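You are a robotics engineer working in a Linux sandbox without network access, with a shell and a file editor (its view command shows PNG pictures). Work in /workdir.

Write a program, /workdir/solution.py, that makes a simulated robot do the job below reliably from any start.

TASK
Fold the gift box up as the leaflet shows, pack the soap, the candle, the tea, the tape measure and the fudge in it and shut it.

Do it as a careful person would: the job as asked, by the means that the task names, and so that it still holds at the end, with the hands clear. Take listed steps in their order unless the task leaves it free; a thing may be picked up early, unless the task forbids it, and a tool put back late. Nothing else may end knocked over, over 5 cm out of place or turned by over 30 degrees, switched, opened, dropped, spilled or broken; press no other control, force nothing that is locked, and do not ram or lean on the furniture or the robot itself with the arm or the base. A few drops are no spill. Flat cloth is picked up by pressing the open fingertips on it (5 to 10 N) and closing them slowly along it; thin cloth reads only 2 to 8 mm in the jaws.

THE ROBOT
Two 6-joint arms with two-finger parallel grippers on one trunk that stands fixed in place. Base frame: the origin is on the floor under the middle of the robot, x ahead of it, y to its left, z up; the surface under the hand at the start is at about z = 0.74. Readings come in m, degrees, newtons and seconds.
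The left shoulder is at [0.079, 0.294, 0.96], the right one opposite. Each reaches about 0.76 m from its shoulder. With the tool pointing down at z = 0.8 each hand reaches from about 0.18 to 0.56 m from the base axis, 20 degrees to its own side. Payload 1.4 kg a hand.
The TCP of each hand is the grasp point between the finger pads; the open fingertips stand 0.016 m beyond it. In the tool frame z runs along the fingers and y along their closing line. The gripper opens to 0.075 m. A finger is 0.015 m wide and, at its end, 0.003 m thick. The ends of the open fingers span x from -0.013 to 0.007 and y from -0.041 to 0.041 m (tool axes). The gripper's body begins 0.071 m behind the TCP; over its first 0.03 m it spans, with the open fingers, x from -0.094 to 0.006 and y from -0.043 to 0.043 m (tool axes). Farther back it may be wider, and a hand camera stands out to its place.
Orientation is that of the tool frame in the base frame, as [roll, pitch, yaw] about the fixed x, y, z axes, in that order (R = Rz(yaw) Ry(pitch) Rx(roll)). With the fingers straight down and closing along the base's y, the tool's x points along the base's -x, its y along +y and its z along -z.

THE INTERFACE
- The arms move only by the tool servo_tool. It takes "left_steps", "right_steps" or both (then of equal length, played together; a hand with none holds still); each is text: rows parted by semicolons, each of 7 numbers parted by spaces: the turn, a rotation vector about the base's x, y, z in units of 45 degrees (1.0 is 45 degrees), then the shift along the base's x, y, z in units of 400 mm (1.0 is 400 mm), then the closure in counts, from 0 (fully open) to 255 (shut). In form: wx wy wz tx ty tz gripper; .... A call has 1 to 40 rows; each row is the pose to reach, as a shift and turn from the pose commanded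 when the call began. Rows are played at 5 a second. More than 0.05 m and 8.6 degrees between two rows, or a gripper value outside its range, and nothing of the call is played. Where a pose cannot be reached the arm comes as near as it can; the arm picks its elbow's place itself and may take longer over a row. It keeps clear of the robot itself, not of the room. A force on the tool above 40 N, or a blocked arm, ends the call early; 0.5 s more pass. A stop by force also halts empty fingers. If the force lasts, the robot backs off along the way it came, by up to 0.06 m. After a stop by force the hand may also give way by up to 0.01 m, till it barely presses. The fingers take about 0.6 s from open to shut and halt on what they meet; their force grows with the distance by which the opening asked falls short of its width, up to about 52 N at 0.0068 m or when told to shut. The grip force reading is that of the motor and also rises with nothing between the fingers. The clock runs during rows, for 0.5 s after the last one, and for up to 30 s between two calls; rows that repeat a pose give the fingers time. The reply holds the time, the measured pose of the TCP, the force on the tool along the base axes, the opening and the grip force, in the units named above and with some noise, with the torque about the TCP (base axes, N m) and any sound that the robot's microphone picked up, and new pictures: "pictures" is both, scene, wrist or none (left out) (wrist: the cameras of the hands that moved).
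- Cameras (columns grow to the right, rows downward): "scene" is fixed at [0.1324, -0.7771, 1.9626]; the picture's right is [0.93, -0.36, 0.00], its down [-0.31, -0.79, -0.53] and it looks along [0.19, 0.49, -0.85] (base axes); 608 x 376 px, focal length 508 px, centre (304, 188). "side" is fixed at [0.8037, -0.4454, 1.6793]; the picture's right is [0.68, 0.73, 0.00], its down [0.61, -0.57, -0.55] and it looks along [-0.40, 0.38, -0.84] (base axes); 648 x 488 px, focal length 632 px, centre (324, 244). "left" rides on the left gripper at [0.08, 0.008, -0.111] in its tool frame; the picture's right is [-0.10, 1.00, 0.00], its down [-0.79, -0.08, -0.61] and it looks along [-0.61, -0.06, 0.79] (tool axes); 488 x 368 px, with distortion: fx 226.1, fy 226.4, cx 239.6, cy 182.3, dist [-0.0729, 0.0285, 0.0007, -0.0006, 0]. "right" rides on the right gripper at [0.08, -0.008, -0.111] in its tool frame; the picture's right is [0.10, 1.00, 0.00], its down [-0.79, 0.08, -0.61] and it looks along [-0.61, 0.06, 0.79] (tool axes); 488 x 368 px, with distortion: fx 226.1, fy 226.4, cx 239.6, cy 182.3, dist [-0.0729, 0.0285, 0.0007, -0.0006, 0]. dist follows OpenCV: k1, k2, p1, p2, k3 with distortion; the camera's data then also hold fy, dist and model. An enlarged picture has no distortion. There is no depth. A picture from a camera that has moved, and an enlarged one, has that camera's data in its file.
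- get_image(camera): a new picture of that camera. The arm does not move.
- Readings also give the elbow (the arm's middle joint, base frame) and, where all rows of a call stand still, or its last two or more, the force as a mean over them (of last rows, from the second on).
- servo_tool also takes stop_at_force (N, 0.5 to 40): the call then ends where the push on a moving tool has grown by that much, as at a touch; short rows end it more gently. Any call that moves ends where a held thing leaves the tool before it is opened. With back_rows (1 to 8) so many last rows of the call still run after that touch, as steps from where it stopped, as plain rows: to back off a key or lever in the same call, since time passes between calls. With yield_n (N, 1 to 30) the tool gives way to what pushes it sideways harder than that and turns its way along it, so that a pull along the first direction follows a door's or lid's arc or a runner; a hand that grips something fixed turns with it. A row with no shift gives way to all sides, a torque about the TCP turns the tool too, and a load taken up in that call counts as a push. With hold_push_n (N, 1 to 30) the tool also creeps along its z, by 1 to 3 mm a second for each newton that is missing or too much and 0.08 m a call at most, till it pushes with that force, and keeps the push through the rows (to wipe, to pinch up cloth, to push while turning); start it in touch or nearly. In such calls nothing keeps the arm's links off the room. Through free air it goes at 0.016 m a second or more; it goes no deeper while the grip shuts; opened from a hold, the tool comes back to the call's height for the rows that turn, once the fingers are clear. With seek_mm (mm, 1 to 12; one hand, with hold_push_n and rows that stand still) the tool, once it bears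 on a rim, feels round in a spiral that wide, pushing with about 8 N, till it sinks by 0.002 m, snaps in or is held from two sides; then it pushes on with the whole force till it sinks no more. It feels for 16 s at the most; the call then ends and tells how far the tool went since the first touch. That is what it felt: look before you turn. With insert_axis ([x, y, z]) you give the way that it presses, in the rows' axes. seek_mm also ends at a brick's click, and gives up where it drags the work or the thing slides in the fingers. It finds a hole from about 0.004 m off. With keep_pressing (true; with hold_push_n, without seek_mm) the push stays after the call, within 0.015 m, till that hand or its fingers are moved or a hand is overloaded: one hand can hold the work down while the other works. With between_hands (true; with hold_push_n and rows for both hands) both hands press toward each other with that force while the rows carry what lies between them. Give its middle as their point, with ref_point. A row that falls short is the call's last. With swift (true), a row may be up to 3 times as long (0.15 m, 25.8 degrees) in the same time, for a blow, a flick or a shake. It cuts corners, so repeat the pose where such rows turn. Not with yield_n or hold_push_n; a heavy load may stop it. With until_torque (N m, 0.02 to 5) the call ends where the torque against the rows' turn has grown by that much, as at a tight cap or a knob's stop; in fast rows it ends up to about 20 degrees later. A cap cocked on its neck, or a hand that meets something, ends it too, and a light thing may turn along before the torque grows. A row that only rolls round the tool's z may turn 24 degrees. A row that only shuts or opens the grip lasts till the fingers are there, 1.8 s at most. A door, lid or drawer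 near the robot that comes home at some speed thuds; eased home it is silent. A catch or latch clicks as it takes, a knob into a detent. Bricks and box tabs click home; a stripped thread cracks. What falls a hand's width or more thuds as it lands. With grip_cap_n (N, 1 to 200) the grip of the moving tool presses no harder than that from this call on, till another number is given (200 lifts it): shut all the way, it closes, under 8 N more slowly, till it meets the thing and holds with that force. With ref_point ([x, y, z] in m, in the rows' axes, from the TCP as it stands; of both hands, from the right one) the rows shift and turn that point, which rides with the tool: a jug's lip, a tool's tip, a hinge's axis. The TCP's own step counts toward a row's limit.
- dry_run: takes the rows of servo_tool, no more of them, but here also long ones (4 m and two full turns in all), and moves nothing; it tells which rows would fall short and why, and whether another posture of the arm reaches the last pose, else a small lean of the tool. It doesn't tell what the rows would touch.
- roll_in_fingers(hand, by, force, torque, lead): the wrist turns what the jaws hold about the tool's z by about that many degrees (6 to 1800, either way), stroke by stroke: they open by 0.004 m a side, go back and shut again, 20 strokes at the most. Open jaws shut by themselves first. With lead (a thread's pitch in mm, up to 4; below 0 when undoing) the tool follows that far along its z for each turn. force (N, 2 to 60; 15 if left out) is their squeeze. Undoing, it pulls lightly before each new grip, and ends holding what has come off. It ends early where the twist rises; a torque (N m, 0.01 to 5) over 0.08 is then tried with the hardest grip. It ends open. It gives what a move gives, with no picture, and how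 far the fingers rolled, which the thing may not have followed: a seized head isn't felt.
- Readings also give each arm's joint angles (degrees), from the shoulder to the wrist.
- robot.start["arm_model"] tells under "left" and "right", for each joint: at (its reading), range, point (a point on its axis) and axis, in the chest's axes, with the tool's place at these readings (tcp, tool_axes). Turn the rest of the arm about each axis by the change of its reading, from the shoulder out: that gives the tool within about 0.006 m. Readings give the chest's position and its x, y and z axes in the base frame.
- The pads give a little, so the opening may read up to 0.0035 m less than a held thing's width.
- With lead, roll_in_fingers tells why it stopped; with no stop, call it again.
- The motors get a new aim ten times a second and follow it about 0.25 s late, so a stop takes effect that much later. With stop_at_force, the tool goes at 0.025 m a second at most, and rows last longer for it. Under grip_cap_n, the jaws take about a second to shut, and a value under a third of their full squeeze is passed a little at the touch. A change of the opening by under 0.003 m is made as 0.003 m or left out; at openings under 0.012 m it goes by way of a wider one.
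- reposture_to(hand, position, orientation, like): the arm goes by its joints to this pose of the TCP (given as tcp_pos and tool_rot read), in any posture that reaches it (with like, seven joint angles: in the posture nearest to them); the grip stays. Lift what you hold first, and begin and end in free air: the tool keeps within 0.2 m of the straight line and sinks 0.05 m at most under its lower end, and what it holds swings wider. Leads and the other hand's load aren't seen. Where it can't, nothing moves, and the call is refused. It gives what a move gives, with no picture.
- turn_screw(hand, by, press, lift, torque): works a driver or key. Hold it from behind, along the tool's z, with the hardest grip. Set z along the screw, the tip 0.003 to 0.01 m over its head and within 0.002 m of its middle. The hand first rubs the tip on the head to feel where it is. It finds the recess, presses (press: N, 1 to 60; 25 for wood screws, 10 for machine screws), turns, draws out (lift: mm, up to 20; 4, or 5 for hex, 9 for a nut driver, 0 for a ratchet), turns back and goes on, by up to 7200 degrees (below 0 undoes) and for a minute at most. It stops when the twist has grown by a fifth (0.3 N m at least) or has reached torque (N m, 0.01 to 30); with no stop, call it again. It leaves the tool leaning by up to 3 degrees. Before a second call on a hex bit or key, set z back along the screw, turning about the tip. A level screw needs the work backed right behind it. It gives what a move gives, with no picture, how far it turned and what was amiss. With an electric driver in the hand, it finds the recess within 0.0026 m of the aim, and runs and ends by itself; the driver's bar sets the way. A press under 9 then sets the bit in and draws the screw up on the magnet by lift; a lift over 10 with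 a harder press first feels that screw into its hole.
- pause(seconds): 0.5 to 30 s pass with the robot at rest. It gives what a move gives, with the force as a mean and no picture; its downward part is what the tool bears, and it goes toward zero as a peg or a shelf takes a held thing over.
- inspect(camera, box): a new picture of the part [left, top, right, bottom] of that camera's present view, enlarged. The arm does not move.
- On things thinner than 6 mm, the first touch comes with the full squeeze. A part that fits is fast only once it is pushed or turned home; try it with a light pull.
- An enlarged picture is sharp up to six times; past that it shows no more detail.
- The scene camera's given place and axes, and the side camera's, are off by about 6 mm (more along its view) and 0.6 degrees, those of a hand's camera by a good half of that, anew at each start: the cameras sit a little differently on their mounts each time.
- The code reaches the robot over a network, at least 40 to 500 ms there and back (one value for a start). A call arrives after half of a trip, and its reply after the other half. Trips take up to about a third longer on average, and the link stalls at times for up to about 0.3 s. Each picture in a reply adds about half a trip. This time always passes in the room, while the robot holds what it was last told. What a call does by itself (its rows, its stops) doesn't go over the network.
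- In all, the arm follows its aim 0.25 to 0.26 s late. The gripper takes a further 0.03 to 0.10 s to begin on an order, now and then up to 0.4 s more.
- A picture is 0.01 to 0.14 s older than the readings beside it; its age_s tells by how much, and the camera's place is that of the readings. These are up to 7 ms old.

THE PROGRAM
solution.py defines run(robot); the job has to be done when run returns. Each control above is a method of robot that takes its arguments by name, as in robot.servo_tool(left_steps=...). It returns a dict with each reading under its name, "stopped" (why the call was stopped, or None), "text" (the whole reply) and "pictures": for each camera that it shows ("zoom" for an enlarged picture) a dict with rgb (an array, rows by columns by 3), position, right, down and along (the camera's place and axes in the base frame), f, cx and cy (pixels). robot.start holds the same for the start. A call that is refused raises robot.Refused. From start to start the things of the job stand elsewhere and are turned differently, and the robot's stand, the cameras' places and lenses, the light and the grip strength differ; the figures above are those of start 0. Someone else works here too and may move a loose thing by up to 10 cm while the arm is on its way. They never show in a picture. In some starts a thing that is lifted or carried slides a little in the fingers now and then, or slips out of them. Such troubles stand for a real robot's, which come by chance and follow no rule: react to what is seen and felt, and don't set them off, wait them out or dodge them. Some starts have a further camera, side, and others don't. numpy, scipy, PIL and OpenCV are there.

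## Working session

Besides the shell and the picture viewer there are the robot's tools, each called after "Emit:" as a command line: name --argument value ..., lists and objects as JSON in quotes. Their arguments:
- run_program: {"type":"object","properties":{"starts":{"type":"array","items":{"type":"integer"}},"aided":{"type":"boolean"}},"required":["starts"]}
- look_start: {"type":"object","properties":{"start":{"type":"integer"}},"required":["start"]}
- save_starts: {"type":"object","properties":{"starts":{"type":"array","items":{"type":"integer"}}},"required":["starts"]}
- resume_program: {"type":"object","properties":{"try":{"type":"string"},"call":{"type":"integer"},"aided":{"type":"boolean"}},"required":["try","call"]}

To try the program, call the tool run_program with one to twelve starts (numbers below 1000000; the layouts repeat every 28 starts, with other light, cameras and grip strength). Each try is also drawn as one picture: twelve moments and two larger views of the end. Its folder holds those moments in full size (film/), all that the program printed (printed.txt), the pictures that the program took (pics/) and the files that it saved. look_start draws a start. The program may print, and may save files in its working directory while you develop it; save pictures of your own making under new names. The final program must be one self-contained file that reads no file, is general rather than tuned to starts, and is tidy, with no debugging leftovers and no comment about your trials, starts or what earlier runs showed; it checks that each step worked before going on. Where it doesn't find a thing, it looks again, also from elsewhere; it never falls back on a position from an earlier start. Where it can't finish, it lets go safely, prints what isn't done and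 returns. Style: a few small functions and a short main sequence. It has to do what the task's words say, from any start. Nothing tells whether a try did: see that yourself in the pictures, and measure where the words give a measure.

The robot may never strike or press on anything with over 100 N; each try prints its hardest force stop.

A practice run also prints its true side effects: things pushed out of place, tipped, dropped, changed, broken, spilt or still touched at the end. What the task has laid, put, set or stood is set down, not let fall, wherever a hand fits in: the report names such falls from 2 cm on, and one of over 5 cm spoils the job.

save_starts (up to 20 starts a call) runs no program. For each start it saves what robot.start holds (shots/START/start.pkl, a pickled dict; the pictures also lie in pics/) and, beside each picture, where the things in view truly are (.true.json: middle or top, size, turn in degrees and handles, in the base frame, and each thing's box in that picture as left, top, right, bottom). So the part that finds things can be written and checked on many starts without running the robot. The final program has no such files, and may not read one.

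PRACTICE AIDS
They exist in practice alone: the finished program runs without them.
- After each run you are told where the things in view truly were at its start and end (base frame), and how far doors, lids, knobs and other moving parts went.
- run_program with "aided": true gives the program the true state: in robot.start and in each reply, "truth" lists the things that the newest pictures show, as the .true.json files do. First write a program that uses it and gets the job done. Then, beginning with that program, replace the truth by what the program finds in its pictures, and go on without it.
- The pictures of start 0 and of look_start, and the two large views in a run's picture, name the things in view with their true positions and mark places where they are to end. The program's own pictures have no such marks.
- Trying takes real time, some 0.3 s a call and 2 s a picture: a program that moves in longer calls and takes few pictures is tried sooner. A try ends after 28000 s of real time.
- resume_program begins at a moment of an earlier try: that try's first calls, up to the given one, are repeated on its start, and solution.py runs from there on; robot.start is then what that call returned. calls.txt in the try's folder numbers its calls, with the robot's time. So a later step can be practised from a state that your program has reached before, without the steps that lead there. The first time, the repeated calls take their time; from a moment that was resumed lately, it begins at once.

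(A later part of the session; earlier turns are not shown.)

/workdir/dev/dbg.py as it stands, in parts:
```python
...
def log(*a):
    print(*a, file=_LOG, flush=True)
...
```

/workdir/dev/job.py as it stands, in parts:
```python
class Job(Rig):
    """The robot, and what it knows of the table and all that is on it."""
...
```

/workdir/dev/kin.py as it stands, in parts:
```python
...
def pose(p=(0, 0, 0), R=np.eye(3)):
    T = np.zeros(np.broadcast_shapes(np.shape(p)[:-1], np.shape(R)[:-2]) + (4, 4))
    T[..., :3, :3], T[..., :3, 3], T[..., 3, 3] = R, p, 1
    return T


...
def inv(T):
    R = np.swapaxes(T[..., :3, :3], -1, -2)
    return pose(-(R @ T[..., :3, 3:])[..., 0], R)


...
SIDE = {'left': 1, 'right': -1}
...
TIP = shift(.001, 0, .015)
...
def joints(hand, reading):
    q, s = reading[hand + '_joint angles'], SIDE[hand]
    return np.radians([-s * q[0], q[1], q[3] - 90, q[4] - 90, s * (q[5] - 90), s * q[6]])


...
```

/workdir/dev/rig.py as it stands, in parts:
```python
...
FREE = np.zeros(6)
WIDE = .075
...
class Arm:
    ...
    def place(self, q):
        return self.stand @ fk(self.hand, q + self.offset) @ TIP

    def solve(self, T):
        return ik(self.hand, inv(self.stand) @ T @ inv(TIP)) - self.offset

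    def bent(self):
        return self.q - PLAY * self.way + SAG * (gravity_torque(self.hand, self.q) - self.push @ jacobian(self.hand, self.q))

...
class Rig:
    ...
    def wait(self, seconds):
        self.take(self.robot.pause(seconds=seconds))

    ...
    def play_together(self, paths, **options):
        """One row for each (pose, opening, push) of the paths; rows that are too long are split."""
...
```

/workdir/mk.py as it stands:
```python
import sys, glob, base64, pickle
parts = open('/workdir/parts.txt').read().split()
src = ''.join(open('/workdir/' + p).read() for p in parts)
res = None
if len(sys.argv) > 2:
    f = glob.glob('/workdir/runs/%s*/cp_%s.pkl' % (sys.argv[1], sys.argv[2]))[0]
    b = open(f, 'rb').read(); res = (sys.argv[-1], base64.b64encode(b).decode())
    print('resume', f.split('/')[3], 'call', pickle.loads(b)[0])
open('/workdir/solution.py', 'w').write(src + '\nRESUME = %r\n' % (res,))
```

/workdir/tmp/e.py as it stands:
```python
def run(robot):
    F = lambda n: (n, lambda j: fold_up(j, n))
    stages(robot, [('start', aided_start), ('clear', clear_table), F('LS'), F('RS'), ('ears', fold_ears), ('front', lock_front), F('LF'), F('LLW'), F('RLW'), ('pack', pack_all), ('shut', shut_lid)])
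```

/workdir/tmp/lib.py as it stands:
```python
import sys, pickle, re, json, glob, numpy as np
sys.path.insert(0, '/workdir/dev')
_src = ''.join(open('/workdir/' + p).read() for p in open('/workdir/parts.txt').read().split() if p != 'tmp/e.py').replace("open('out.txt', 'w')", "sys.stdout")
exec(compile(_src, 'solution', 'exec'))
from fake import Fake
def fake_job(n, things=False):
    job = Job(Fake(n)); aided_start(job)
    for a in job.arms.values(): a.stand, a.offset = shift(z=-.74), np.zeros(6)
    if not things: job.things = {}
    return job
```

```bash
cd /workdir; ls runs/061_start8/pics | grep -i zoom | head -30; cat runs/061_start8/pics/$(ls runs/061_start8/pics | grep -i zoom | grep json | tail -1); python3 - <<'E'
import cv2, numpy as np, pickle
ims=[]
for n in range(28):
    s=pickle.load(open('/workdir/shots/%d/start.pkl'%n,'rb'))
    im=cv2.resize(s['pictures']['scene']['rgb'],(380,235),interpolation=cv2.INTER_AREA)[...,::-1].copy()
    cv2.putText(im,str(n)+(' S' if 'side' in s['pictures'] else ''),(4,16),0,.6,(0,255,255),2); ims.append(im)
ims+= [0*ims[0]]*2
cv2.imwrite('/workdir/tmp/m.png', np.vstack([np.hstack(ims[i:i+5]) for i in range(0,30,5)]))
E
grep -A25 "^\[315" runs/064_start8/out.txt | cut -c1-170
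```

```text
623_zoom.json
623_zoom.png
631_zoom.json
631_zoom.png
634_zoom.json
634_zoom.png
637_zoom.json
637_zoom.png
642_zoom.json
642_zoom.png
645_zoom.json
645_zoom.png
648_zoom.json
648_zoom.png
651_zoom.json
651_zoom.png
656_zoom.json
656_zoom.png
660_zoom.json
660_zoom.png
{"position": [0.3148, 0.9237, 1.8072], "right": [-0.9914, -0.1311, 0.0], "down": [-0.0925, 0.6997, -0.7084], "along": [0.0929, -0.7023, -0.7058], "f": 2172.0, "cx": 324.0, "cy": 85.2, "age_s": 0.044}[315 879s] pin at [(0, 0.035, 0)]: [5.264 0.06 ]  | box 0,0,0
[324 916s] rolling IW=122.7 LBE=78.6 LS=60.5 RFE=82.8 WT=15.5 | box -1,-6,-1 | l 7,-101,36 d 7,-18,-16 F 2,-1,2 w 45.8 f 0 | r -15,37,5 d -15,2,2 F 0,-1,24 w 0.0 f 39
[325 918s] rolling IW=126.9 | box -1,-6,-1 | l 8,-101,31 d 8,-21,-13 F 2,-1,3 w 42.6 f 0 | r -15,37,5 d -15,2,2 F 1,-0,24 w 0.0 f 39
[326 920s] rolling FW=13.3 IW=147.8 RFE=84.4 WT=16.6 | box -1,-6,-1 | l 9,-87,24 d 9,-8,-11 F 2,-3,2 w 40.0 f 1 | r -16,36,5 d -16,1,2 F 0,-0,24 w 0.0 f 40
[327 921s] rolling FW=14.4 IW=79.6 RFE=82.8 WT=8.5 | box -1,-6,-1 | l 7,-74,13 d 7,5,-11 F 2,-1,1 w 37.1 f 0 | r -16,36,5 d -16,1,2 F 1,-0,24 w 0.0 f 40
[328 923s] rolling LFE=87.5 | box -1,-6,-1 | l 6,-66,10 d 6,13,-7 F 4,-1,2 w 31.0 f 0 | r -16,36,5 d -16,1,2 F -1,1,23 w 0.0 f 40
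[329 924s] rolling LFE=90.3 | box -1,-6,-1 | l 6,-67,9 d 6,15,-3 F 3,-0,8 w 25.0 f 0 | r -16,36,5 d -16,1,2 F 0,-0,24 w 0.0 f 39
[330 926s] rolling LFE=81.8 | box -1,-6,-1 | l -7,-66,15 d -7,21,4 F 1,-1,0 w 0.0 f 12 | r -16,36,5 d -16,1,2 F 0,-0,23 w 0.0 f 39
[331 928s] rolling  | box -1,-6,-1 | l -7,-66,15 d -7,22,5 F 1,-2,1 w 0.0 f 11 | r -16,36,5 d -16,1,2 F 1,-1,24 w 0.0 f 39
[332 930s] rolling  | box -1,-6,-1 | l -4,-70,4 d -4,17,-7 F 0,-1,6 w 0.0 f 12 | r -16,36,5 d -16,1,2 F -0,0,23 w 0.0 f 40
[333 932s] rolling  | box -1,-6,-1 | l -4,-70,4 d -4,17,-7 F -0,-2,6 w 0.0 f 12 | r -16,36,5 d -16,1,2 F 1,-0,23 w 0.0 f 40
[336 938s] look LBE=79.3 LFE=67.2 LS=67.6 | box 1,-8,-1 | l -1,-86,75 d -1,1,5 F -0,-0,-1 w 30.1 f 0 | r 1,35,71 d 1,0,1 F -0,0,-1 w 0.0 f 40
[337 943s] pin at [(0, 0.035, 0)]: [5.264 0.066] RS=78.5 | box 0,0,0 | r -2,44,72 d 1,1,2 F 1,-0,-1 w 0.0 f 40
[346 974s] rolling FW=10.6 IW=73.4 LBE=74.6 WT=7.7 | box -12,-7,-5 | l 11,-103,32 d 11,-21,-21 F 1,-1,-0 w 45.8 f 0 | r -1,43,6 d -1,8,3 F 5,-0,26 w 0.0 f 40
[347 976s] rolling FW=13.6 | box -12,-7,-5 | l 10,-100,27 d 10,-21,-17 F 1,-2,1 w 42.6 f 0 | r -1,43,6 d -1,8,3 F 4,0,26 w 0.0 f 40
[348 978s] rolling RFE=89.2 | box -12,-7,-5 | l 9,-80,21 d 9,-2,-13 F 1,-2,0 w 39.7 f 0 | r -1,43,6 d -1,8,3 F 4,-0,26 w 0.0 f 40
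[349 979s] rolling RFE=98.2 | box -12,-7,-5 | l 7,-73,12 d 7,6,-12 F 2,-0,1 w 36.8 f 0 | r -1,43,6 d -1,8,3 F 4,-0,26 w 0.0 f 39
[350 981s] rolling RFE=105.6 | box -12,-7,-5 | l 2,-66,7 d 2,13,-9 F 2,-1,1 w 30.7 f 0 | r -2,43,5 d -2,8,2 F 4,0,26 w 0.0 f 40
[351 982s] rolling RFE=82.8 | box -12,-7,-5 | l -1,-64,5 d -1,17,-7 F -1,0,3 w 24.6 f 0 | r -2,43,5 d -2,8,2 F 3,0,25 w 0.0 f 40
[352 984s] rolling  | box -13,-7,-5 | l -7,-67,13 d -7,21,3 F 2,-2,-0 w 0.0 f 29 | r -2,43,6 d -2,8,3 F 5,-0,25 w 0.0 f 40
[353 986s] rolling  | box -13,-7,-5 | l -7,-66,13 d -7,21,3 F 2,-1,0 w 0.0 f 29 | r -2,43,6 d -2,8,3 F 3,-1,25 w 0.0 f 40
[354 988s] rolling  | box -13,-7,-6 | l -4,-69,4 d -4,19,-6 F -0,-1,4 w 0.0 f 29 | r -2,43,6 d -2,8,3 F 3,-1,24 w 0.0 f 40
[355 990s] rolling  | box -13,-7,-5 | l -4,-69,4 d -4,19,-6 F 0,-1,5 w 0.0 f 29 | r -2,43,6 d -2,8,3 F 3,-1,26 w 0.0 f 40
[358 996s] look LBE=80.6 RFE=82.0 | box -13,-7,-6 | l -1,-88,72 d -1,0,2 F 1,1,-0 w 30.1 f 0 | r -2,32,76 d -2,-3,6 F -1,-2,-0 w 0.0 f 40
TROUBLE the inner wall does not click in
[358 996s]   | box 0,0,-0 | l 20,-79,72 d -1,-0,2 F 1,1,-0 w 30.1 f 0 | r 7,41,76 d -1,-3,6 F -1,-2,-0 w 0.0 f 40
```

View /workdir/tmp/m.png

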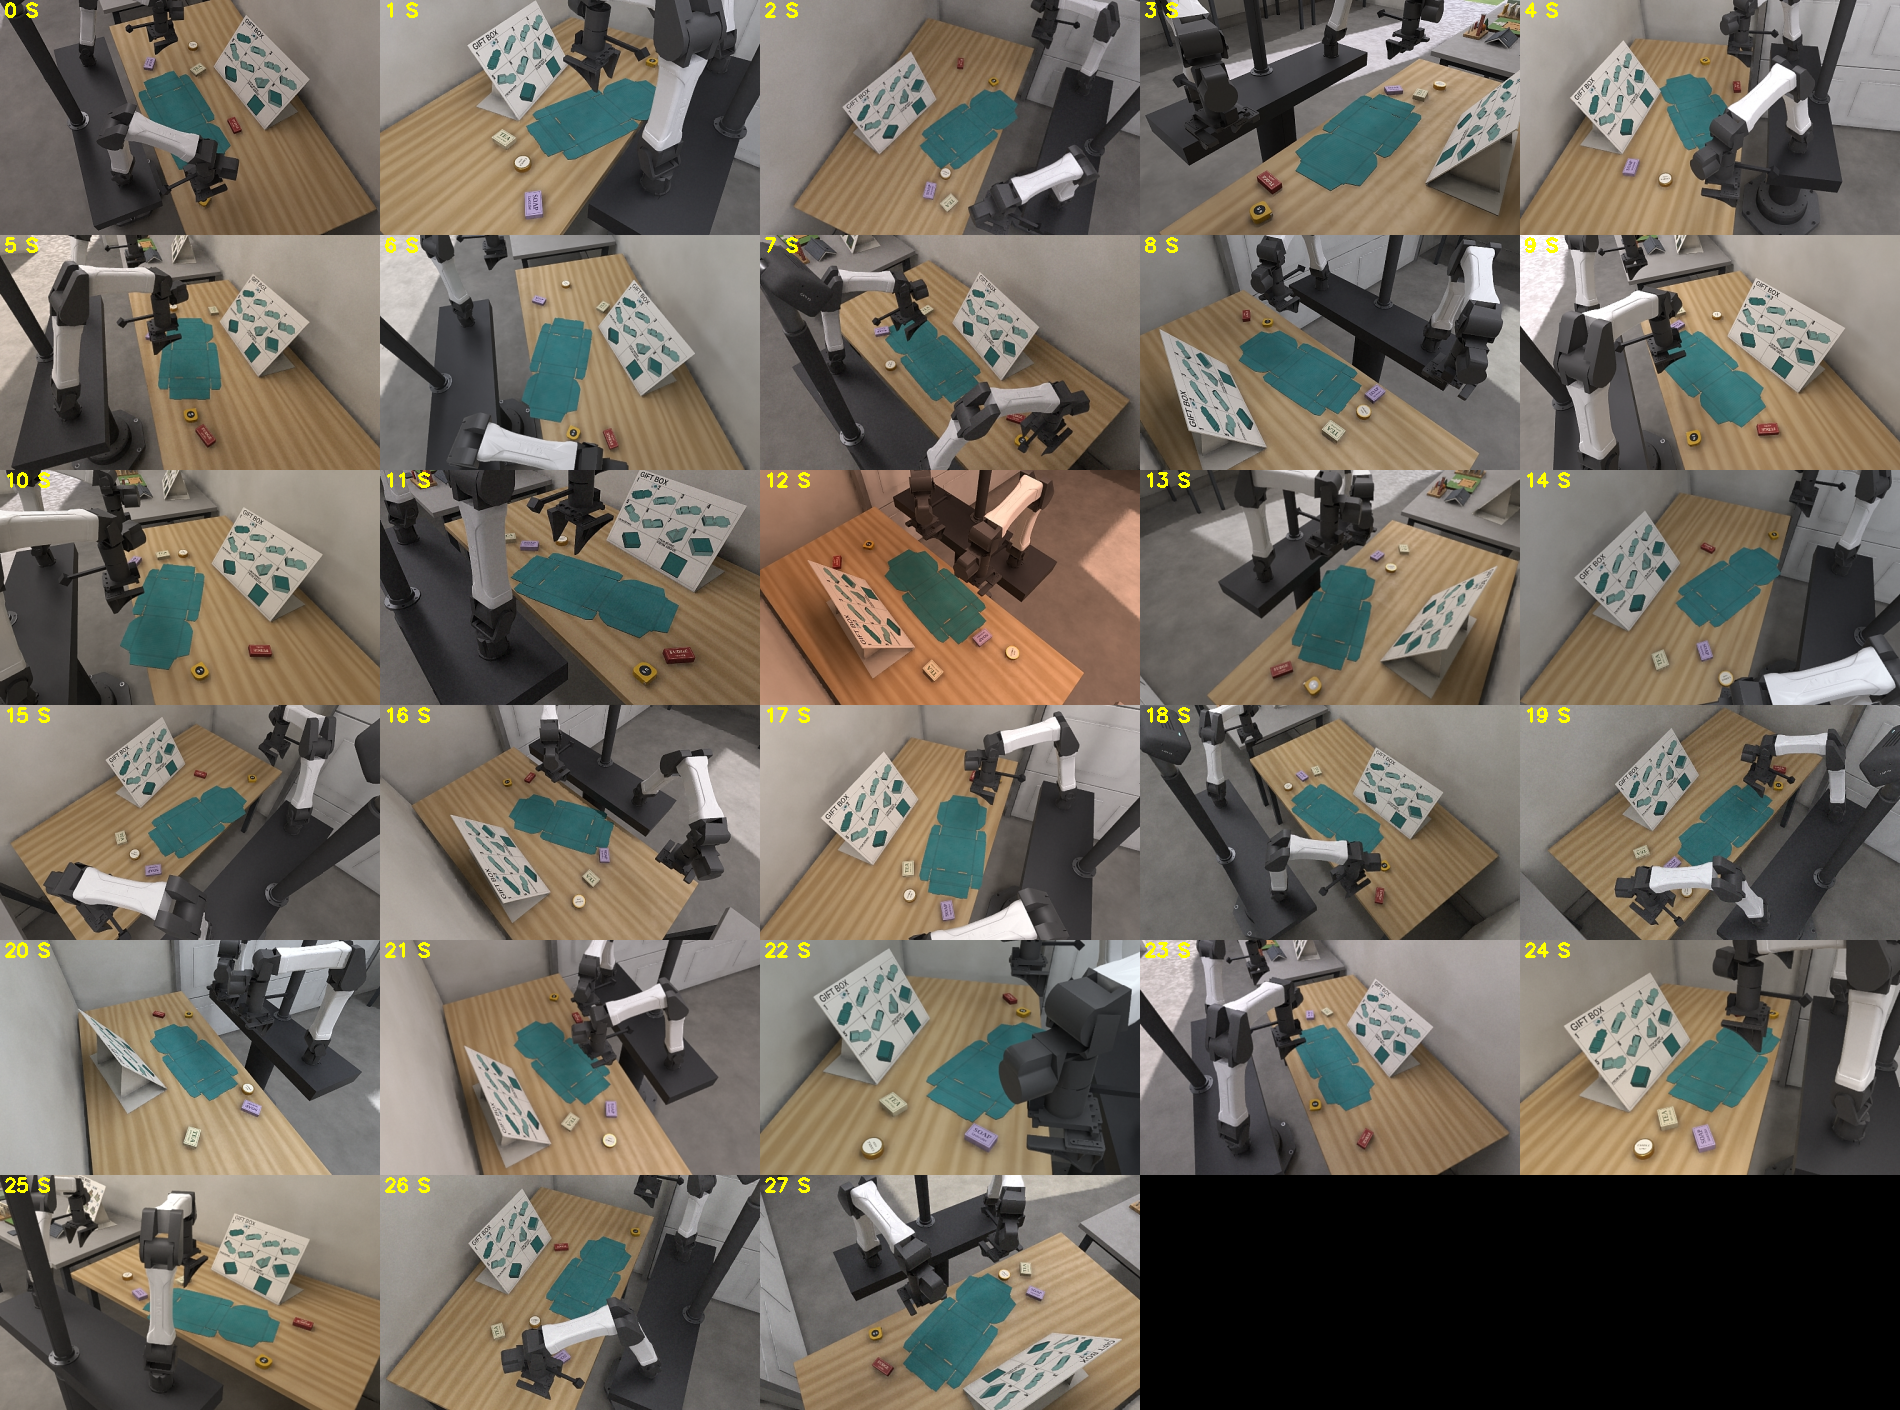

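```bash
cd /workdir; cat > tmp/t.py <<'E'
exec(open('/workdir/tmp/lib.py').read())
job = fake_job(8)
a=job.arms['left']
M=pose((.0797,.0076,-.1104),np.array([[-.0987,-.7872,-.6087],[.9951,-.0785,-.0598],[-.0007,-.6117,.7911]]))
print(np.degrees(a.q).round(), np.degrees(job.arms['right'].q).round())
for q in ([0,0,5,-35,0,0],[0,0,-10,-10,0,0],[0,-10,-15,-5,0,0],[0,-10,-25,-5,0,0],[0,-20,-15,-5,0,0],[0,0,-25,-5,0,0],[0,-25,-10,-5,0,0],[0,10,-25,-5,0,0],[0,10,0,-12,0,0]):
    T=a.place(np.radians(q)); C=T@inv(TIP)@M
    hit=lambda u,v:(lambda d:(C[:3,3]-d*C[2,3]/d[2])[:2].round(2))(C[:3,:3]@[(u-240)/226,(v-182)/226,1])
    print(q,'tip',T[:3,3].round(3),'lean',round(np.degrees(np.arcsin(T[0,2]))),'cam',C[:3,3].round(3),'top',hit(240,0),hit(0,0),'tips',hit(240,160),hit(0,160))
for n in range(28):
    s=pickle.load(open('/workdir/shots/%d/start.pkl'%n,'rb')); print(n,[np.degrees(joints(h,s)).round().astype(int).tolist() for h in SIDE], s['pictures']['left']['f'], s['pictures']['left']['rgb'].shape, s['pictures']['scene']['rgb'].shape, s['pictures']['scene']['f'], 'dist' in s['pictures']['scene'])
E
python3 tmp/t.py
```

```text
[ 31.   6.   9. -15.   1. -31.] [ 19.  18.   0. -19.   1. -19.]
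[0, 0, 5, -35, 0, 0] tip [0.418 0.3   0.279] lean 30 cam [0.287 0.308 0.348] top [0.48 0.31] [ 0.44 -0.  ] tips [0.94 0.27] [ 0.82 -0.43]
[0, 0, -10, -10, 0, 0] tip [0.356 0.3   0.33 ] lean 20 cam [0.239 0.308 0.421] top [0.38 0.31] [ 0.35 -0.05] tips [0.78 0.27] [ 0.69 -0.41]
[0, -10, -15, -5, 0, 0] tip [0.32  0.3   0.394] lean 30 cam [0.189 0.308 0.464] top [0.44 0.31] [ 0.4  -0.11] tips [1.06 0.26] [ 0.89 -0.67]
[0, -10, -25, -5, 0, 0] tip [0.33  0.3   0.445] lean 40 cam [0.189 0.308 0.491] top [0.58 0.31] [ 0.52 -0.18] tips [1.7  0.22] [ 1.33 -1.13]
[0, -20, -15, -5, 0, 0] tip [0.286 0.3   0.433] lean 40 cam [0.145 0.308 0.479] top [0.53 0.31] [ 0.47 -0.16] tips [1.62 0.23] [ 1.25 -1.1 ]
[0, 0, -25, -5, 0, 0] tip [0.365 0.3   0.398] lean 30 cam [0.235 0.308 0.468] top [0.49 0.31] [ 0.44 -0.11] tips [1.11 0.26] [ 0.94 -0.68]
[0, -25, -10, -5, 0, 0] tip [0.264 0.3   0.424] lean 40 cam [0.123 0.308 0.47 ] top [0.5  0.31] [ 0.44 -0.16] tips [1.57 0.23] [ 1.21 -1.07]
[0, 10, -25, -5, 0, 0] tip [0.392 0.3   0.346] lean 20 cam [0.275 0.308 0.437] top [0.42 0.31] [ 0.39 -0.06] tips [0.83 0.27] [ 0.74 -0.43]
[0, 10, 0, -12, 0, 0] tip [0.341 0.3   0.24 ] lean 2 cam [0.258 0.308 0.362] top [0.26 0.31] [0.23 0.01] tips [0.5  0.28] [ 0.46 -0.17]
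0 [[-18, 16, 3, -19, 1, 18], [-32, 7, 14, -20, 0, 32]] 226.1 (368, 488, 3) (376, 608, 3) 507.6 False
1 [[-25, 6, 6, -12, 0, 25], [-25, 25, -9, -16, -1, 24]] 226.1 (368, 488, 3) (376, 608, 3) 448.6 False
2 [[44, 5, 6, -10, 1, -44], [-23, 6, 3, -8, 0, 22]] 226.1 (368, 488, 3) (376, 608, 3) 471.4 False
3 [[2, 17, 2, -19, 1, -3], [-17, 7, 14, -20, 0, 16]] 226.1 (368, 488, 3) (376, 608, 3) 474.2 False
4 [[48, 22, -6, -17, 0, -47], [45, 18, -10, -9, 0, -44]] 226.1 (368, 488, 3) (376, 608, 3) 516.5 False
5 [[31, 24, -9, -16, 1, -31], [22, 22, -5, -17, 1, -22]] 226.1 (368, 488, 3) (376, 608, 3) 360.5 False
6 [[46, 3, 2, -6, 1, -46], [-22, 25, -9, -16, -1, 22]] 226.1 (368, 488, 3) (376, 608, 3) 373.5 False
7 [[-16, 14, 6, -20, 0, 16], [-25, 24, -9, -16, -1, 25]] 226.1 (368, 488, 3) (376, 608, 3) 516.5 False
8 [[31, 6, 9, -15, 1, -31], [19, 18, 0, -19, 1, -19]] 226.1 (368, 488, 3) (376, 608, 3) 425.9 False
9 [[48, 23, -7, -17, 0, -47], [46, 21, -4, -18, 0, -46]] 226.1 (368, 488, 3) (376, 608, 3) 384.7 False
10 [[-16, 13, 6, -20, 0, 16], [31, 16, 3, -19, 1, -31]] 226.1 (368, 488, 3) (376, 608, 3) 374.2 False
11 [[21, 8, 13, -20, 0, -21], [10, 6, 2, -7, 0, -10]] 226.1 (368, 488, 3) (376, 608, 3) 478.2 False
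12 [[1, 2, 12, -15, 1, -2], [49, 27, -18, -8, 1, -48]] 226.1 (368, 488, 3) (376, 608, 3) 395.8 False
13 [[-49, 27, -13, -15, 0, 49], [22, 2, 2, -4, 1, -22]] 226.1 (368, 488, 3) (376, 608, 3) 381.2 False
14 [[28, 6, 10, -15, 0, -28], [-38, 5, 4, -9, -1, 38]] 226.1 (368, 488, 3) (376, 608, 3) 407.0 False
15 [[29, 6, 4, -10, 0, -29], [-40, 24, -8, -16, 0, 39]] 226.1 (368, 488, 3) (376, 608, 3) 349.8 False
16 [[49, 22, -6, -18, 0, -48], [45, 19, -1, -18, 0, -44]] 226.1 (368, 488, 3) (376, 608, 3) 327.3 False
17 [[36, 24, -9, -16, 0, -36], [22, 22, -6, -17, 1, -22]] 226.1 (368, 488, 3) (376, 608, 3) 390.5 False
18 [[35, 24, -8, -16, 0, -34], [-34, 5, 10, -15, -1, 33]] 226.1 (368, 488, 3) (376, 608, 3) 451.9 False
19 [[36, 24, -9, -16, 0, -35], [22, 21, -4, -17, 1, -21]] 226.1 (368, 488, 3) (376, 608, 3) 495.6 False
20 [[-24, 4, 2, -7, 1, 24], [44, 16, -5, -11, -1, -43]] 226.1 (368, 488, 3) (376, 608, 3) 335.7 False
21 [[-17, 14, 5, -20, -1, 16], [45, 18, 0, -18, 0, -44]] 226.1 (368, 488, 3) (376, 608, 3) 470.3 False
22 [[34, 5, 12, -16, 1, -34], [33, 18, -8, -10, 1, -32]] 226.1 (368, 488, 3) (376, 608, 3) 516.5 False
23 [[45, 23, -7, -17, 0, -44], [46, 20, -10, -10, -1, -45]] 226.1 (368, 488, 3) (376, 608, 3) 344.8 False
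24 [[-26, 7, 8, -15, 1, 25], [-28, 6, 7, -11, 0, 27]] 226.1 (368, 488, 3) (376, 608, 3) 460.3 False
25 [[32, 24, -9, -16, 0, -31], [29, 12, -8, -5, 0, -28]] 226.1 (368, 488, 3) (376, 608, 3) 516.5 False
26 [[36, 24, -9, -16, 0, -35], [-33, 6, 4, -10, 0, 33]] 226.1 (368, 488, 3) (376, 608, 3) 515.7 False
27 [[-33, 19, -2, -18, -1, 33], [11, 17, 1, -18, 0, -11]] 226.1 (368, 488, 3) (376, 608, 3) 395.7 False
```

View /workdir/runs/061_start8/pics/656_zoom.png

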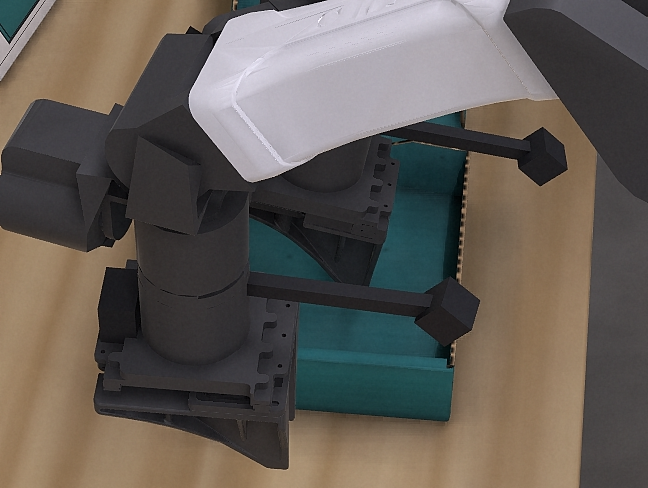

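```bash
cd /workdir; cat > tmp/e.py <<'E'
def run(robot):
    job = Job(robot); out = []
    for swing in (-35, 5, 45, 80):
        paths = {}
        for hand, arm in job.arms.items():
            paths[hand] = [(T, WIDE, FREE) for T in arm.place(np.linspace(arm.solve(arm.goal), np.radians([SIDE[hand] * swing, 0, -8, -6, 0, 0]), 8))]
        job.play_together(paths, pictures='both' if swing == 80 else 'wrist')
        out.append((job.now, {h: a.bent() for h, a in job.arms.items()}))
        log(job.now['time_s'], time.time())
    job.wait(25)
    log(job.now['time_s'], time.time())
    pickle.dump((robot.start, out), open('survey.pkl', 'wb'))
E
python3 mk.py
```

```text
(no output)
```

Emit:
run_program --starts '[28,29,30,31,32,33,34,35]' --aided true

```text
start 28: the program ran to its end; ended at 38 s after 5 calls; force stops 0; side effects: none; picture: runs/065_start28/film.png
truly, at the start (base frame, m): gift box middle [0.37, 0.001, 0.741], turned -175.0 degrees; soap middle [0.335, 0.28, 0.75], turned -122.0 degrees; gift box inside top [0.371, -0.001, 0.743], turned -175.0 degrees; candle middle [0.581, 0.314, 0.75], turned -38.0 degrees; tea middle [0.545, 0.156, 0.75], turned 18.0 degrees; tape measure middle [0.319, -0.452, 0.749], turned 124.0 degrees; fudge middle [0.574, -0.197, 0.75], turned -90.0 degrees; gift box lid flap middle [0.401, -0.332, 0.741], turned to 0.0 degrees (shut 90.0, open 0.0); gift box right lid wing middle [0.291, -0.238, 0.741], turned to 0.0 degrees (shut 90.0, open 0.0); gift box lid middle [0.391, -0.226, 0.741], turned to 0.0 degrees (shut 90.0, open 0.0); gift box inner wall middle [0.355, 0.171, 0.741], turned to 0.0 degrees (shut 90.0, open 0.0); gift box left lid wing middle [0.492, -0.22, 0.741], turned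 to 0.0 degrees (shut 90.0, open 0.0); gift box wall top middle [0.357, 0.144, 0.741], turned to -0.0 degrees (shut 90.0, open 0.0); gift box right front ear middle [0.249, 0.107, 0.741], turned to -0.0 degrees (shut 90.0, open 0.0); gift box front wall middle [0.36, 0.116, 0.741], turned to -0.0 degrees (shut 90.0, open 0.0)
truly, at the end (base frame, m): gift box middle [0.37, 0.001, 0.741], turned -175.0 degrees; soap middle [0.335, 0.28, 0.75], turned -122.0 degrees; gift box inside top [0.371, -0.001, 0.743], turned -175.0 degrees; candle middle [0.581, 0.314, 0.75], turned -38.0 degrees; tea middle [0.545, 0.156, 0.75], turned 18.0 degrees; tape measure middle [0.319, -0.452, 0.749], turned 124.0 degrees; fudge middle [0.574, -0.197, 0.75], turned -90.0 degrees
truly, parts that move: gift box lid flap turns from 90 (shut) to 0 (open) degrees: 0 at the start, 0 to 0 on the way, 0 at the end; gift box right lid wing turns from 90 (shut) to 0 (open) degrees: 0 at the start, 0 to 0 on the way, 0 at the end; gift box lid turns from 90 (shut) to 0 (open) degrees: 0 at the start, 0 to 0 on the way, 0 at the end; gift box inner wall turns from 90 (shut) to 0 (open) degrees: 0 at the start, 0 to 0 on the way, 0 at the end; gift box left lid wing turns from 90 (shut) to 0 (open) degrees: 0 at the start, 0 to 0 on the way, 0 at the end; gift box wall top turns from 90 (shut) to 0 (open) degrees: -0 at the start, -0 to -0 on the way, -0 at the end; gift box right front ear turns from 90 (shut) to 0 (open) degrees: -0 at the start, -0 to -0 on the way, -0 at the end; gift box front wall turns from 90 (shut) to 0 (open) degrees: -0 at the start, -0 to -0 on the way, -0 at the end

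start 29: the program ran to its end; ended at 36 s after 5 calls; force stops 0; side effects: none; picture: runs/065_start29/film.png
truly, at the start (base frame, m): gift box middle [0.38, 0.093, 0.741], turned 156.0 degrees; soap middle [0.312, 0.461, 0.75], turned 132.0 degrees; gift box inside top [0.379, 0.091, 0.743], turned 156.0 degrees; candle middle [0.427, 0.374, 0.75], turned 95.0 degrees; tea middle [0.545, 0.331, 0.75], turned 177.0 degrees; tape measure middle [0.326, -0.393, 0.749], turned -90.0 degrees; fudge middle [0.54, -0.351, 0.75], turned 144.0 degrees; gift box lid middle [0.288, -0.115, 0.741], turned to 0.0 degrees (shut 90.0, open 0.0); gift box right lid wing middle [0.194, -0.077, 0.741], turned to 0.0 degrees (shut 90.0, open 0.0); gift box back wall middle [0.333, -0.013, 0.741], turned to -0.0 degrees (shut 90.0, open 0.0); gift box right back ear middle [0.232, 0.032, 0.741], turned to 0.0 degrees (shut 90.0, open 0.0); gift box left lid wing middle [0.379, -0.159, 0.741], turned to 0.0 degrees (shut 90.0, open 0.0); gift box lid flap middle [0.245, -0.212, 0.741], turned to 0.0 degrees (shut 90.0, open 0.0); gift box left back ear middle [0.435, -0.058, 0.741], turned to 0.0 degrees (shut 90.0, open 0.0); gift box right side middle [0.279, 0.138, 0.741], turned to 0.0 degrees (shut 90.0, open 0.0); gift box left side middle [0.482, 0.048, 0.741], turned to 0.0 degrees (shut 90.0, open 0.0)
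truly, at the end (base frame, m): gift box middle [0.38, 0.093, 0.741], turned 156.0 degrees; soap middle [0.312, 0.461, 0.75], turned 132.0 degrees; gift box inside top [0.379, 0.091, 0.743], turned 156.0 degrees; candle middle [0.427, 0.374, 0.75], turned 95.0 degrees; tea middle [0.545, 0.331, 0.75], turned 177.0 degrees; tape measure middle [0.326, -0.393, 0.749], turned -90.0 degrees; fudge middle [0.54, -0.351, 0.75], turned 144.0 degrees
truly, parts that move: gift box lid turns from 90 (shut) to 0 (open) degrees: 0 at the start, 0 to 0 on the way, 0 at the end; gift box right lid wing turns from 90 (shut) to 0 (open) degrees: 0 at the start, 0 to 0 on the way, 0 at the end; gift box back wall turns from 90 (shut) to 0 (open) degrees: -0 at the start, -0 to -0 on the way, -0 at the end; gift box right back ear turns from 90 (shut) to 0 (open) degrees: 0 at the start, 0 to 0 on the way, 0 at the end; gift box left lid wing turns from 90 (shut) to 0 (open) degrees: 0 at the start, 0 to 0 on the way, 0 at the end; gift box lid flap turns from 90 (shut) to 0 (open) degrees: 0 at the start, 0 to 0 on the way, 0 at the end; gift box left back ear turns from 90 (shut) to 0 (open) degrees: 0 at the start, 0 to 0 on the way, 0 at the end; gift box right side turns from 90 (shut) to 0 (open) degrees: 0 at the start, 0 to 0 on the way, 0 at the end

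start 30: the program ran to its end; ended at 36 s after 5 calls; force stops 0; side effects: none; picture: runs/065_start30/film.png
truly, at the start (base frame, m): gift box middle [0.548, 0.108, 0.741], turned 154.0 degrees; soap middle [0.561, 0.434, 0.75], turned -79.0 degrees; gift box inside top [0.547, 0.107, 0.743], turned 154.0 degrees; candle middle [0.529, 0.333, 0.75], turned -179.0 degrees; tea middle [0.461, 0.45, 0.75], turned 66.0 degrees; tape measure middle [0.502, -0.271, 0.749], turned -123.0 degrees; fudge middle [0.723, -0.326, 0.75], turned 108.0 degrees; gift box right lid wing middle [0.356, -0.055, 0.741], turned to 0.0 degrees (shut 90.0, open 0.0); gift box right back ear middle [0.398, 0.053, 0.741], turned to 0.0 degrees (shut 90.0, open 0.0); gift box lid middle [0.448, -0.096, 0.741], turned to 0.0 degrees (shut 90.0, open 0.0); gift box lid flap middle [0.402, -0.192, 0.741], turned to 0.0 degrees (shut 90.0, open 0.0); gift box back wall middle [0.497, 0.004, 0.741], turned to -0.0 degrees (shut 90.0, open 0.0); gift box right side middle [0.448, 0.157, 0.741], turned to 0.0 degrees (shut 90.0, open 0.0); gift box left lid wing middle [0.538, -0.143, 0.741], turned to 0.0 degrees (shut 90.0, open 0.0); gift box left back ear middle [0.597, -0.045, 0.741], turned to 0.0 degrees (shut 90.0, open 0.0); gift box right front ear middle [0.5, 0.262, 0.741], turned to -0.0 degrees (shut 90.0, open 0.0)
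truly, at the end (base frame, m): gift box middle [0.548, 0.108, 0.741], turned 154.0 degrees; soap middle [0.561, 0.434, 0.75], turned -79.0 degrees; gift box inside top [0.547, 0.107, 0.743], turned 154.0 degrees; candle middle [0.529, 0.333, 0.75], turned -179.0 degrees; tea middle [0.461, 0.45, 0.75], turned 66.0 degrees; tape measure middle [0.502, -0.271, 0.749], turned -123.0 degrees; fudge middle [0.723, -0.326, 0.75], turned 108.0 degrees
truly, parts that move: gift box right lid wing turns from 90 (shut) to 0 (open) degrees: 0 at the start, 0 to 0 on the way, 0 at the end; gift box right back ear turns from 90 (shut) to 0 (open) degrees: 0 at the start, 0 to 0 on the way, 0 at the end; gift box lid turns from 90 (shut) to 0 (open) degrees: 0 at the start, 0 to 0 on the way, 0 at the end; gift box lid flap turns from 90 (shut) to 0 (open) degrees: 0 at the start, 0 to 0 on the way, 0 at the end; gift box back wall turns from 90 (shut) to 0 (open) degrees: -0 at the start, -0 to -0 on the way, -0 at the end; gift box right side turns from 90 (shut) to 0 (open) degrees: 0 at the start, 0 to 0 on the way, 0 at the end; gift box left lid wing turns from 90 (shut) to 0 (open) degrees: 0 at the start, 0 to 0 on the way, 0 at the end; gift box left back ear turns from 90 (shut) to 0 (open) degrees: 0 at the start, 0 to 0 on the way, 0 at the end

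start 31: the program ran to its end; ended at 37 s after 5 calls; force stops 0; side effects: none; picture: runs/065_start31/film.png
truly, at the start (base frame, m): gift box middle [0.401, 0.141, 0.741], turned -175.0 degrees; soap middle [0.341, 0.383, 0.75], turned 49.0 degrees; gift box inside top [0.402, 0.14, 0.743], turned -175.0 degrees; candle middle [0.473, 0.549, 0.75], turned -160.0 degrees; tea middle [0.447, 0.423, 0.75], turned 102.0 degrees; tape measure middle [0.409, -0.384, 0.749], turned 166.0 degrees; fudge middle [0.347, -0.302, 0.75], turned 177.0 degrees; gift box right front ear middle [0.281, 0.25, 0.741], turned to -0.0 degrees (shut 90.0, open 0.0); gift box inner wall middle [0.388, 0.313, 0.741], turned to 0.0 degrees (shut 90.0, open 0.0); gift box wall top middle [0.39, 0.285, 0.741], turned to -0.0 degrees (shut 90.0, open 0.0); gift box front wall middle [0.392, 0.257, 0.741], turned to -0.0 degrees (shut 90.0, open 0.0); gift box right side middle [0.291, 0.133, 0.741], turned to 0.0 degrees (shut 90.0, open 0.0); gift box left front ear middle [0.503, 0.267, 0.741], turned to -0.0 degrees (shut 90.0, open 0.0); gift box lid flap middle [0.428, -0.191, 0.741], turned to 0.0 degrees (shut 90.0, open 0.0); gift box left side middle [0.512, 0.15, 0.741], turned to 0.0 degrees (shut 90.0, open 0.0); gift box right back ear middle [0.3, 0.017, 0.741], turned to 0.0 degrees (shut 90.0, open 0.0)
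truly, at the end (base frame, m): gift box middle [0.401, 0.141, 0.741], turned -175.0 degrees; soap middle [0.341, 0.383, 0.75], turned 49.0 degrees; gift box inside top [0.402, 0.14, 0.743], turned -175.0 degrees; candle middle [0.473, 0.549, 0.75], turned -160.0 degrees; tea middle [0.447, 0.423, 0.75], turned 102.0 degrees; tape measure middle [0.409, -0.384, 0.749], turned 166.0 degrees; fudge middle [0.347, -0.302, 0.75], turned 177.0 degrees
truly, parts that move: gift box right front ear turns from 90 (shut) to 0 (open) degrees: -0 at the start, -0 to -0 on the way, -0 at the end; gift box inner wall turns from 90 (shut) to 0 (open) degrees: 0 at the start, 0 to 0 on the way, 0 at the end; gift box wall top turns from 90 (shut) to 0 (open) degrees: -0 at the start, -0 to -0 on the way, -0 at the end; gift box front wall turns from 90 (shut) to 0 (open) degrees: -0 at the start, -0 to -0 on the way, -0 at the end; gift box right side turns from 90 (shut) to 0 (open) degrees: 0 at the start, 0 to 0 on the way, 0 at the end; gift box left front ear turns from 90 (shut) to 0 (open) degrees: -0 at the start, -0 to -0 on the way, -0 at the end; gift box lid flap turns from 90 (shut) to 0 (open) degrees: 0 at the start, 0 to 0 on the way, 0 at the end; gift box left side turns from 90 (shut) to 0 (open) degrees: 0 at the start, 0 to 0 on the way, 0 at the end

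start 32: the program ran to its end; ended at 37 s after 5 calls; force stops 0; side effects: none; picture: runs/065_start32/film.png
truly, at the start (base frame, m): gift box middle [0.444, 0.082, 0.741], turned -149.0 degrees; soap middle [0.673, 0.398, 0.75], turned -88.0 degrees; gift box inside top [0.445, 0.08, 0.743], turned -149.0 degrees; candle middle [0.528, 0.436, 0.75], turned 18.0 degrees; tea middle [0.317, 0.33, 0.75], turned -117.0 degrees; tape measure middle [0.51, -0.372, 0.749], turned 36.0 degrees; fudge middle [0.316, -0.167, 0.75], turned 99.0 degrees; gift box right side middle [0.349, 0.024, 0.741], turned to -0.0 degrees (shut 90.0, open 0.0); gift box right back ear middle [0.409, -0.075, 0.741], turned to 0.0 degrees (shut 90.0, open 0.0); gift box right front ear middle [0.289, 0.125, 0.741], turned to -0.0 degrees (shut 90.0, open 0.0); gift box inner wall middle [0.356, 0.229, 0.741], turned to 0.0 degrees (shut 90.0, open 0.0); gift box wall top middle [0.37, 0.205, 0.741], turned to 0.0 degrees (shut 90.0, open 0.0); gift box front wall middle [0.384, 0.181, 0.741], turned to -0.0 degrees (shut 90.0, open 0.0); gift box back wall middle [0.505, -0.018, 0.741], turned to 0.0 degrees (shut 90.0, open 0.0); gift box right lid wing middle [0.477, -0.168, 0.741], turned to 0.0 degrees (shut 90.0, open 0.0); gift box left front ear middle [0.479, 0.24, 0.742], turned to -0.0 degrees (shut 90.0, open 0.0)
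truly, at the end (base frame, m): gift box middle [0.444, 0.082, 0.741], turned -149.0 degrees; soap middle [0.673, 0.398, 0.75], turned -88.0 degrees; gift box inside top [0.445, 0.08, 0.743], turned -149.0 degrees; candle middle [0.528, 0.436, 0.75], turned 18.0 degrees; tea middle [0.317, 0.33, 0.75], turned -117.0 degrees; tape measure middle [0.51, -0.372, 0.749], turned 36.0 degrees; fudge middle [0.316, -0.167, 0.75], turned 99.0 degrees
truly, parts that move: gift box right side turns from 90 (shut) to 0 (open) degrees: -0 at the start, -0 to -0 on the way, -0 at the end; gift box right back ear turns from 90 (shut) to 0 (open) degrees: 0 at the start, 0 to 0 on the way, 0 at the end; gift box right front ear turns from 90 (shut) to 0 (open) degrees: -0 at the start, -0 to -0 on the way, -0 at the end; gift box inner wall turns from 90 (shut) to 0 (open) degrees: 0 at the start, 0 to 0 on the way, 0 at the end; gift box wall top turns from 90 (shut) to 0 (open) degrees: 0 at the start, 0 to 0 on the way, 0 at the end; gift box front wall turns from 90 (shut) to 0 (open) degrees: -0 at the start, -0 to -0 on the way, -0 at the end; gift box back wall turns from 90 (shut) to 0 (open) degrees: 0 at the start, 0 to 0 on the way, 0 at the end; gift box right lid wing turns from 90 (shut) to 0 (open) degrees: 0 at the start, 0 to 0 on the way, 0 at the end

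start 33: the program ran to its end; ended at 37 s after 5 calls; force stops 0; side effects: none; picture: runs/065_start33/film.png
truly, at the start (base frame, m): gift box middle [0.519, -0.098, 0.741], turned -17.0 degrees; soap middle [0.387, 0.142, 0.75], turned -124.0 degrees; gift box inside top [0.52, -0.096, 0.743], turned -17.0 degrees; candle middle [0.553, 0.358, 0.75], turned 23.0 degrees; tea middle [0.772, 0.263, 0.75], turned -95.0 degrees; tape measure middle [0.445, -0.361, 0.749], turned 173.0 degrees; fudge middle [0.471, -0.449, 0.75], turned -72.0 degrees; gift box left front ear middle [0.379, -0.178, 0.741], turned to -0.0 degrees (shut 90.0, open 0.0); gift box wall top middle [0.478, -0.236, 0.741], turned to -0.0 degrees (shut 90.0, open 0.0); gift box inner wall middle [0.47, -0.262, 0.741], turned to 0.0 degrees (shut 90.0, open 0.0); gift box front wall middle [0.486, -0.209, 0.741], turned to -0.0 degrees (shut 90.0, open 0.0); gift box left side middle [0.413, -0.066, 0.741], turned to 0.0 degrees (shut 90.0, open 0.0); gift box right front ear middle [0.592, -0.242, 0.741], turned to -0.0 degrees (shut 90.0, open 0.0); gift box left back ear middle [0.446, 0.045, 0.741], turned to 0.0 degrees (shut 90.0, open 0.0); gift box right side middle [0.626, -0.13, 0.741], turned to 0.0 degrees (shut 90.0, open 0.0); gift box back wall middle [0.553, 0.014, 0.741], turned to -0.0 degrees (shut 90.0, open 0.0)
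truly, at the end (base frame, m): gift box middle [0.519, -0.098, 0.741], turned -17.0 degrees; soap middle [0.387, 0.142, 0.75], turned -124.0 degrees; gift box inside top [0.52, -0.096, 0.743], turned -17.0 degrees; candle middle [0.553, 0.358, 0.75], turned 23.0 degrees; tea middle [0.772, 0.263, 0.75], turned -95.0 degrees; tape measure middle [0.445, -0.361, 0.749], turned 173.0 degrees; fudge middle [0.471, -0.449, 0.75], turned -72.0 degrees
truly, parts that move: gift box left front ear turns from 90 (shut) to 0 (open) degrees: -0 at the start, -0 to -0 on the way, -0 at the end; gift box wall top turns from 90 (shut) to 0 (open) degrees: -0 at the start, -0 to -0 on the way, -0 at the end; gift box inner wall turns from 90 (shut) to 0 (open) degrees: 0 at the start, 0 to 0 on the way, 0 at the end; gift box front wall turns from 90 (shut) to 0 (open) degrees: -0 at the start, -0 to -0 on the way, -0 at the end; gift box left side turns from 90 (shut) to 0 (open) degrees: 0 at the start, 0 to 0 on the way, 0 at the end; gift box right front ear turns from 90 (shut) to 0 (open) degrees: -0 at the start, -0 to -0 on the way, -0 at the end; gift box left back ear turns from 90 (shut) to 0 (open) degrees: 0 at the start, 0 to 0 on the way, 0 at the end; gift box right side turns from 90 (shut) to 0 (open) degrees: 0 at the start, 0 to 0 on the way, 0 at the end

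start 34: the program ran to its end; ended at 38 s after 5 calls; force stops 0; side effects: none; picture: runs/065_start34/film.png
truly, at the start (base frame, m): gift box middle [0.475, 0.12, 0.741], turned 156.0 degrees; soap middle [0.416, 0.468, 0.75], turned -36.0 degrees; gift box inside top [0.474, 0.118, 0.743], turned 156.0 degrees; candle middle [0.592, 0.562, 0.75], turned -60.0 degrees; tea middle [0.754, 0.336, 0.75], turned 39.0 degrees; tape measure middle [0.433, -0.287, 0.749], turned -128.0 degrees; fudge middle [0.572, -0.341, 0.75], turned 95.0 degrees; gift box right side middle [0.373, 0.164, 0.741], turned to 0.0 degrees (shut 90.0, open 0.0); gift box right front ear middle [0.42, 0.272, 0.741], turned to -0.0 degrees (shut 90.0, open 0.0); gift box right back ear middle [0.327, 0.058, 0.741], turned to 0.0 degrees (shut 90.0, open 0.0); gift box front wall middle [0.521, 0.226, 0.741], turned to -0.0 degrees (shut 90.0, open 0.0); gift box wall top middle [0.532, 0.252, 0.741], turned to -0.0 degrees (shut 90.0, open 0.0); gift box inner wall middle [0.543, 0.277, 0.741], turned to 0.0 degrees (shut 90.0, open 0.0); gift box back wall middle [0.428, 0.013, 0.741], turned to -0.0 degrees (shut 90.0, open 0.0); gift box lid flap middle [0.341, -0.186, 0.741], turned to 0.0 degrees (shut 90.0, open 0.0); gift box right lid wing middle [0.29, -0.051, 0.741], turned to 0.0 degrees (shut 90.0, open 0.0)
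truly, at the end (base frame, m): gift box middle [0.475, 0.12, 0.741], turned 156.0 degrees; soap middle [0.416, 0.468, 0.75], turned -36.0 degrees; gift box inside top [0.474, 0.118, 0.743], turned 156.0 degrees; candle middle [0.592, 0.562, 0.75], turned -60.0 degrees; tea middle [0.754, 0.336, 0.75], turned 39.0 degrees; tape measure middle [0.433, -0.287, 0.749], turned -128.0 degrees; fudge middle [0.572, -0.341, 0.75], turned 95.0 degrees
truly, parts that move: gift box right side turns from 90 (shut) to 0 (open) degrees: 0 at the start, 0 to 0 on the way, 0 at the end; gift box right front ear turns from 90 (shut) to 0 (open) degrees: -0 at the start, -0 to -0 on the way, -0 at the end; gift box right back ear turns from 90 (shut) to 0 (open) degrees: 0 at the start, 0 to 0 on the way, 0 at the end; gift box front wall turns from 90 (shut) to 0 (open) degrees: -0 at the start, -0 to -0 on the way, -0 at the end; gift box wall top turns from 90 (shut) to 0 (open) degrees: -0 at the start, -0 to -0 on the way, -0 at the end; gift box inner wall turns from 90 (shut) to 0 (open) degrees: 0 at the start, 0 to 0 on the way, 0 at the end; gift box back wall turns from 90 (shut) to 0 (open) degrees: -0 at the start, -0 to -0 on the way, -0 at the end; gift box lid flap turns from 90 (shut) to 0 (open) degrees: 0 at the start, 0 to 0 on the way, 0 at the end

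start 35: the program ran to its end; ended at 36 s after 5 calls; force stops 0; side effects: none; picture: runs/065_start35/film.png
truly, at the start (base frame, m): gift box middle [0.442, 0.101, 0.741], turned -4.0 degrees; soap middle [0.36, 0.45, 0.75], turned 153.0 degrees; gift box inside top [0.443, 0.103, 0.743], turned -4.0 degrees; candle middle [0.269, 0.243, 0.75], turned -145.0 degrees; tea middle [0.62, 0.418, 0.75], turned 2.0 degrees; tape measure middle [0.436, -0.398, 0.749], turned 7.0 degrees; fudge middle [0.495, -0.316, 0.75], turned -62.0 degrees; gift box left back ear middle [0.341, 0.225, 0.741], turned to 0.0 degrees (shut 90.0, open 0.0); gift box left side middle [0.332, 0.11, 0.741], turned to 0.0 degrees (shut 90.0, open 0.0); gift box back wall middle [0.452, 0.217, 0.741], turned to -0.0 degrees (shut 90.0, open 0.0); gift box left lid wing middle [0.36, 0.339, 0.741], turned to 0.0 degrees (shut 90.0, open 0.0); gift box lid middle [0.46, 0.327, 0.741], turned to 0.0 degrees (shut 90.0, open 0.0); gift box left front ear middle [0.323, -0.008, 0.741], turned to -0.0 degrees (shut 90.0, open 0.0); gift box right back ear middle [0.562, 0.208, 0.741], turned to 0.0 degrees (shut 90.0, open 0.0); gift box front wall middle [0.433, -0.015, 0.741], turned to -0.0 degrees (shut 90.0, open 0.0); gift box right side middle [0.553, 0.092, 0.741], turned to 0.0 degrees (shut 90.0, open 0.0)
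truly, at the end (base frame, m): gift box middle [0.442, 0.101, 0.741], turned -4.0 degrees; soap middle [0.36, 0.45, 0.75], turned 153.0 degrees; gift box inside top [0.443, 0.103, 0.743], turned -4.0 degrees; candle middle [0.269, 0.243, 0.75], turned -145.0 degrees; tea middle [0.62, 0.418, 0.75], turned 2.0 degrees; tape measure middle [0.436, -0.398, 0.749], turned 7.0 degrees; fudge middle [0.495, -0.316, 0.75], turned -62.0 degrees
truly, parts that move: gift box left back ear turns from 90 (shut) to 0 (open) degrees: 0 at the start, 0 to 0 on the way, 0 at the end; gift box left side turns from 90 (shut) to 0 (open) degrees: 0 at the start, 0 to 0 on the way, 0 at the end; gift box back wall turns from 90 (shut) to 0 (open) degrees: -0 at the start, -0 to -0 on the way, -0 at the end; gift box left lid wing turns from 90 (shut) to 0 (open) degrees: 0 at the start, 0 to 0 on the way, 0 at the end; gift box lid turns from 90 (shut) to 0 (open) degrees: 0 at the start, 0 to 0 on the way, 0 at the end; gift box left front ear turns from 90 (shut) to 0 (open) degrees: -0 at the start, -0 to -0 on the way, -0 at the end; gift box right back ear turns from 90 (shut) to 0 (open) degrees: 0 at the start, 0 to 0 on the way, 0 at the end; gift box front wall turns from 90 (shut) to 0 (open) degrees: -0 at the start, -0 to -0 on the way, -0 at the end
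```

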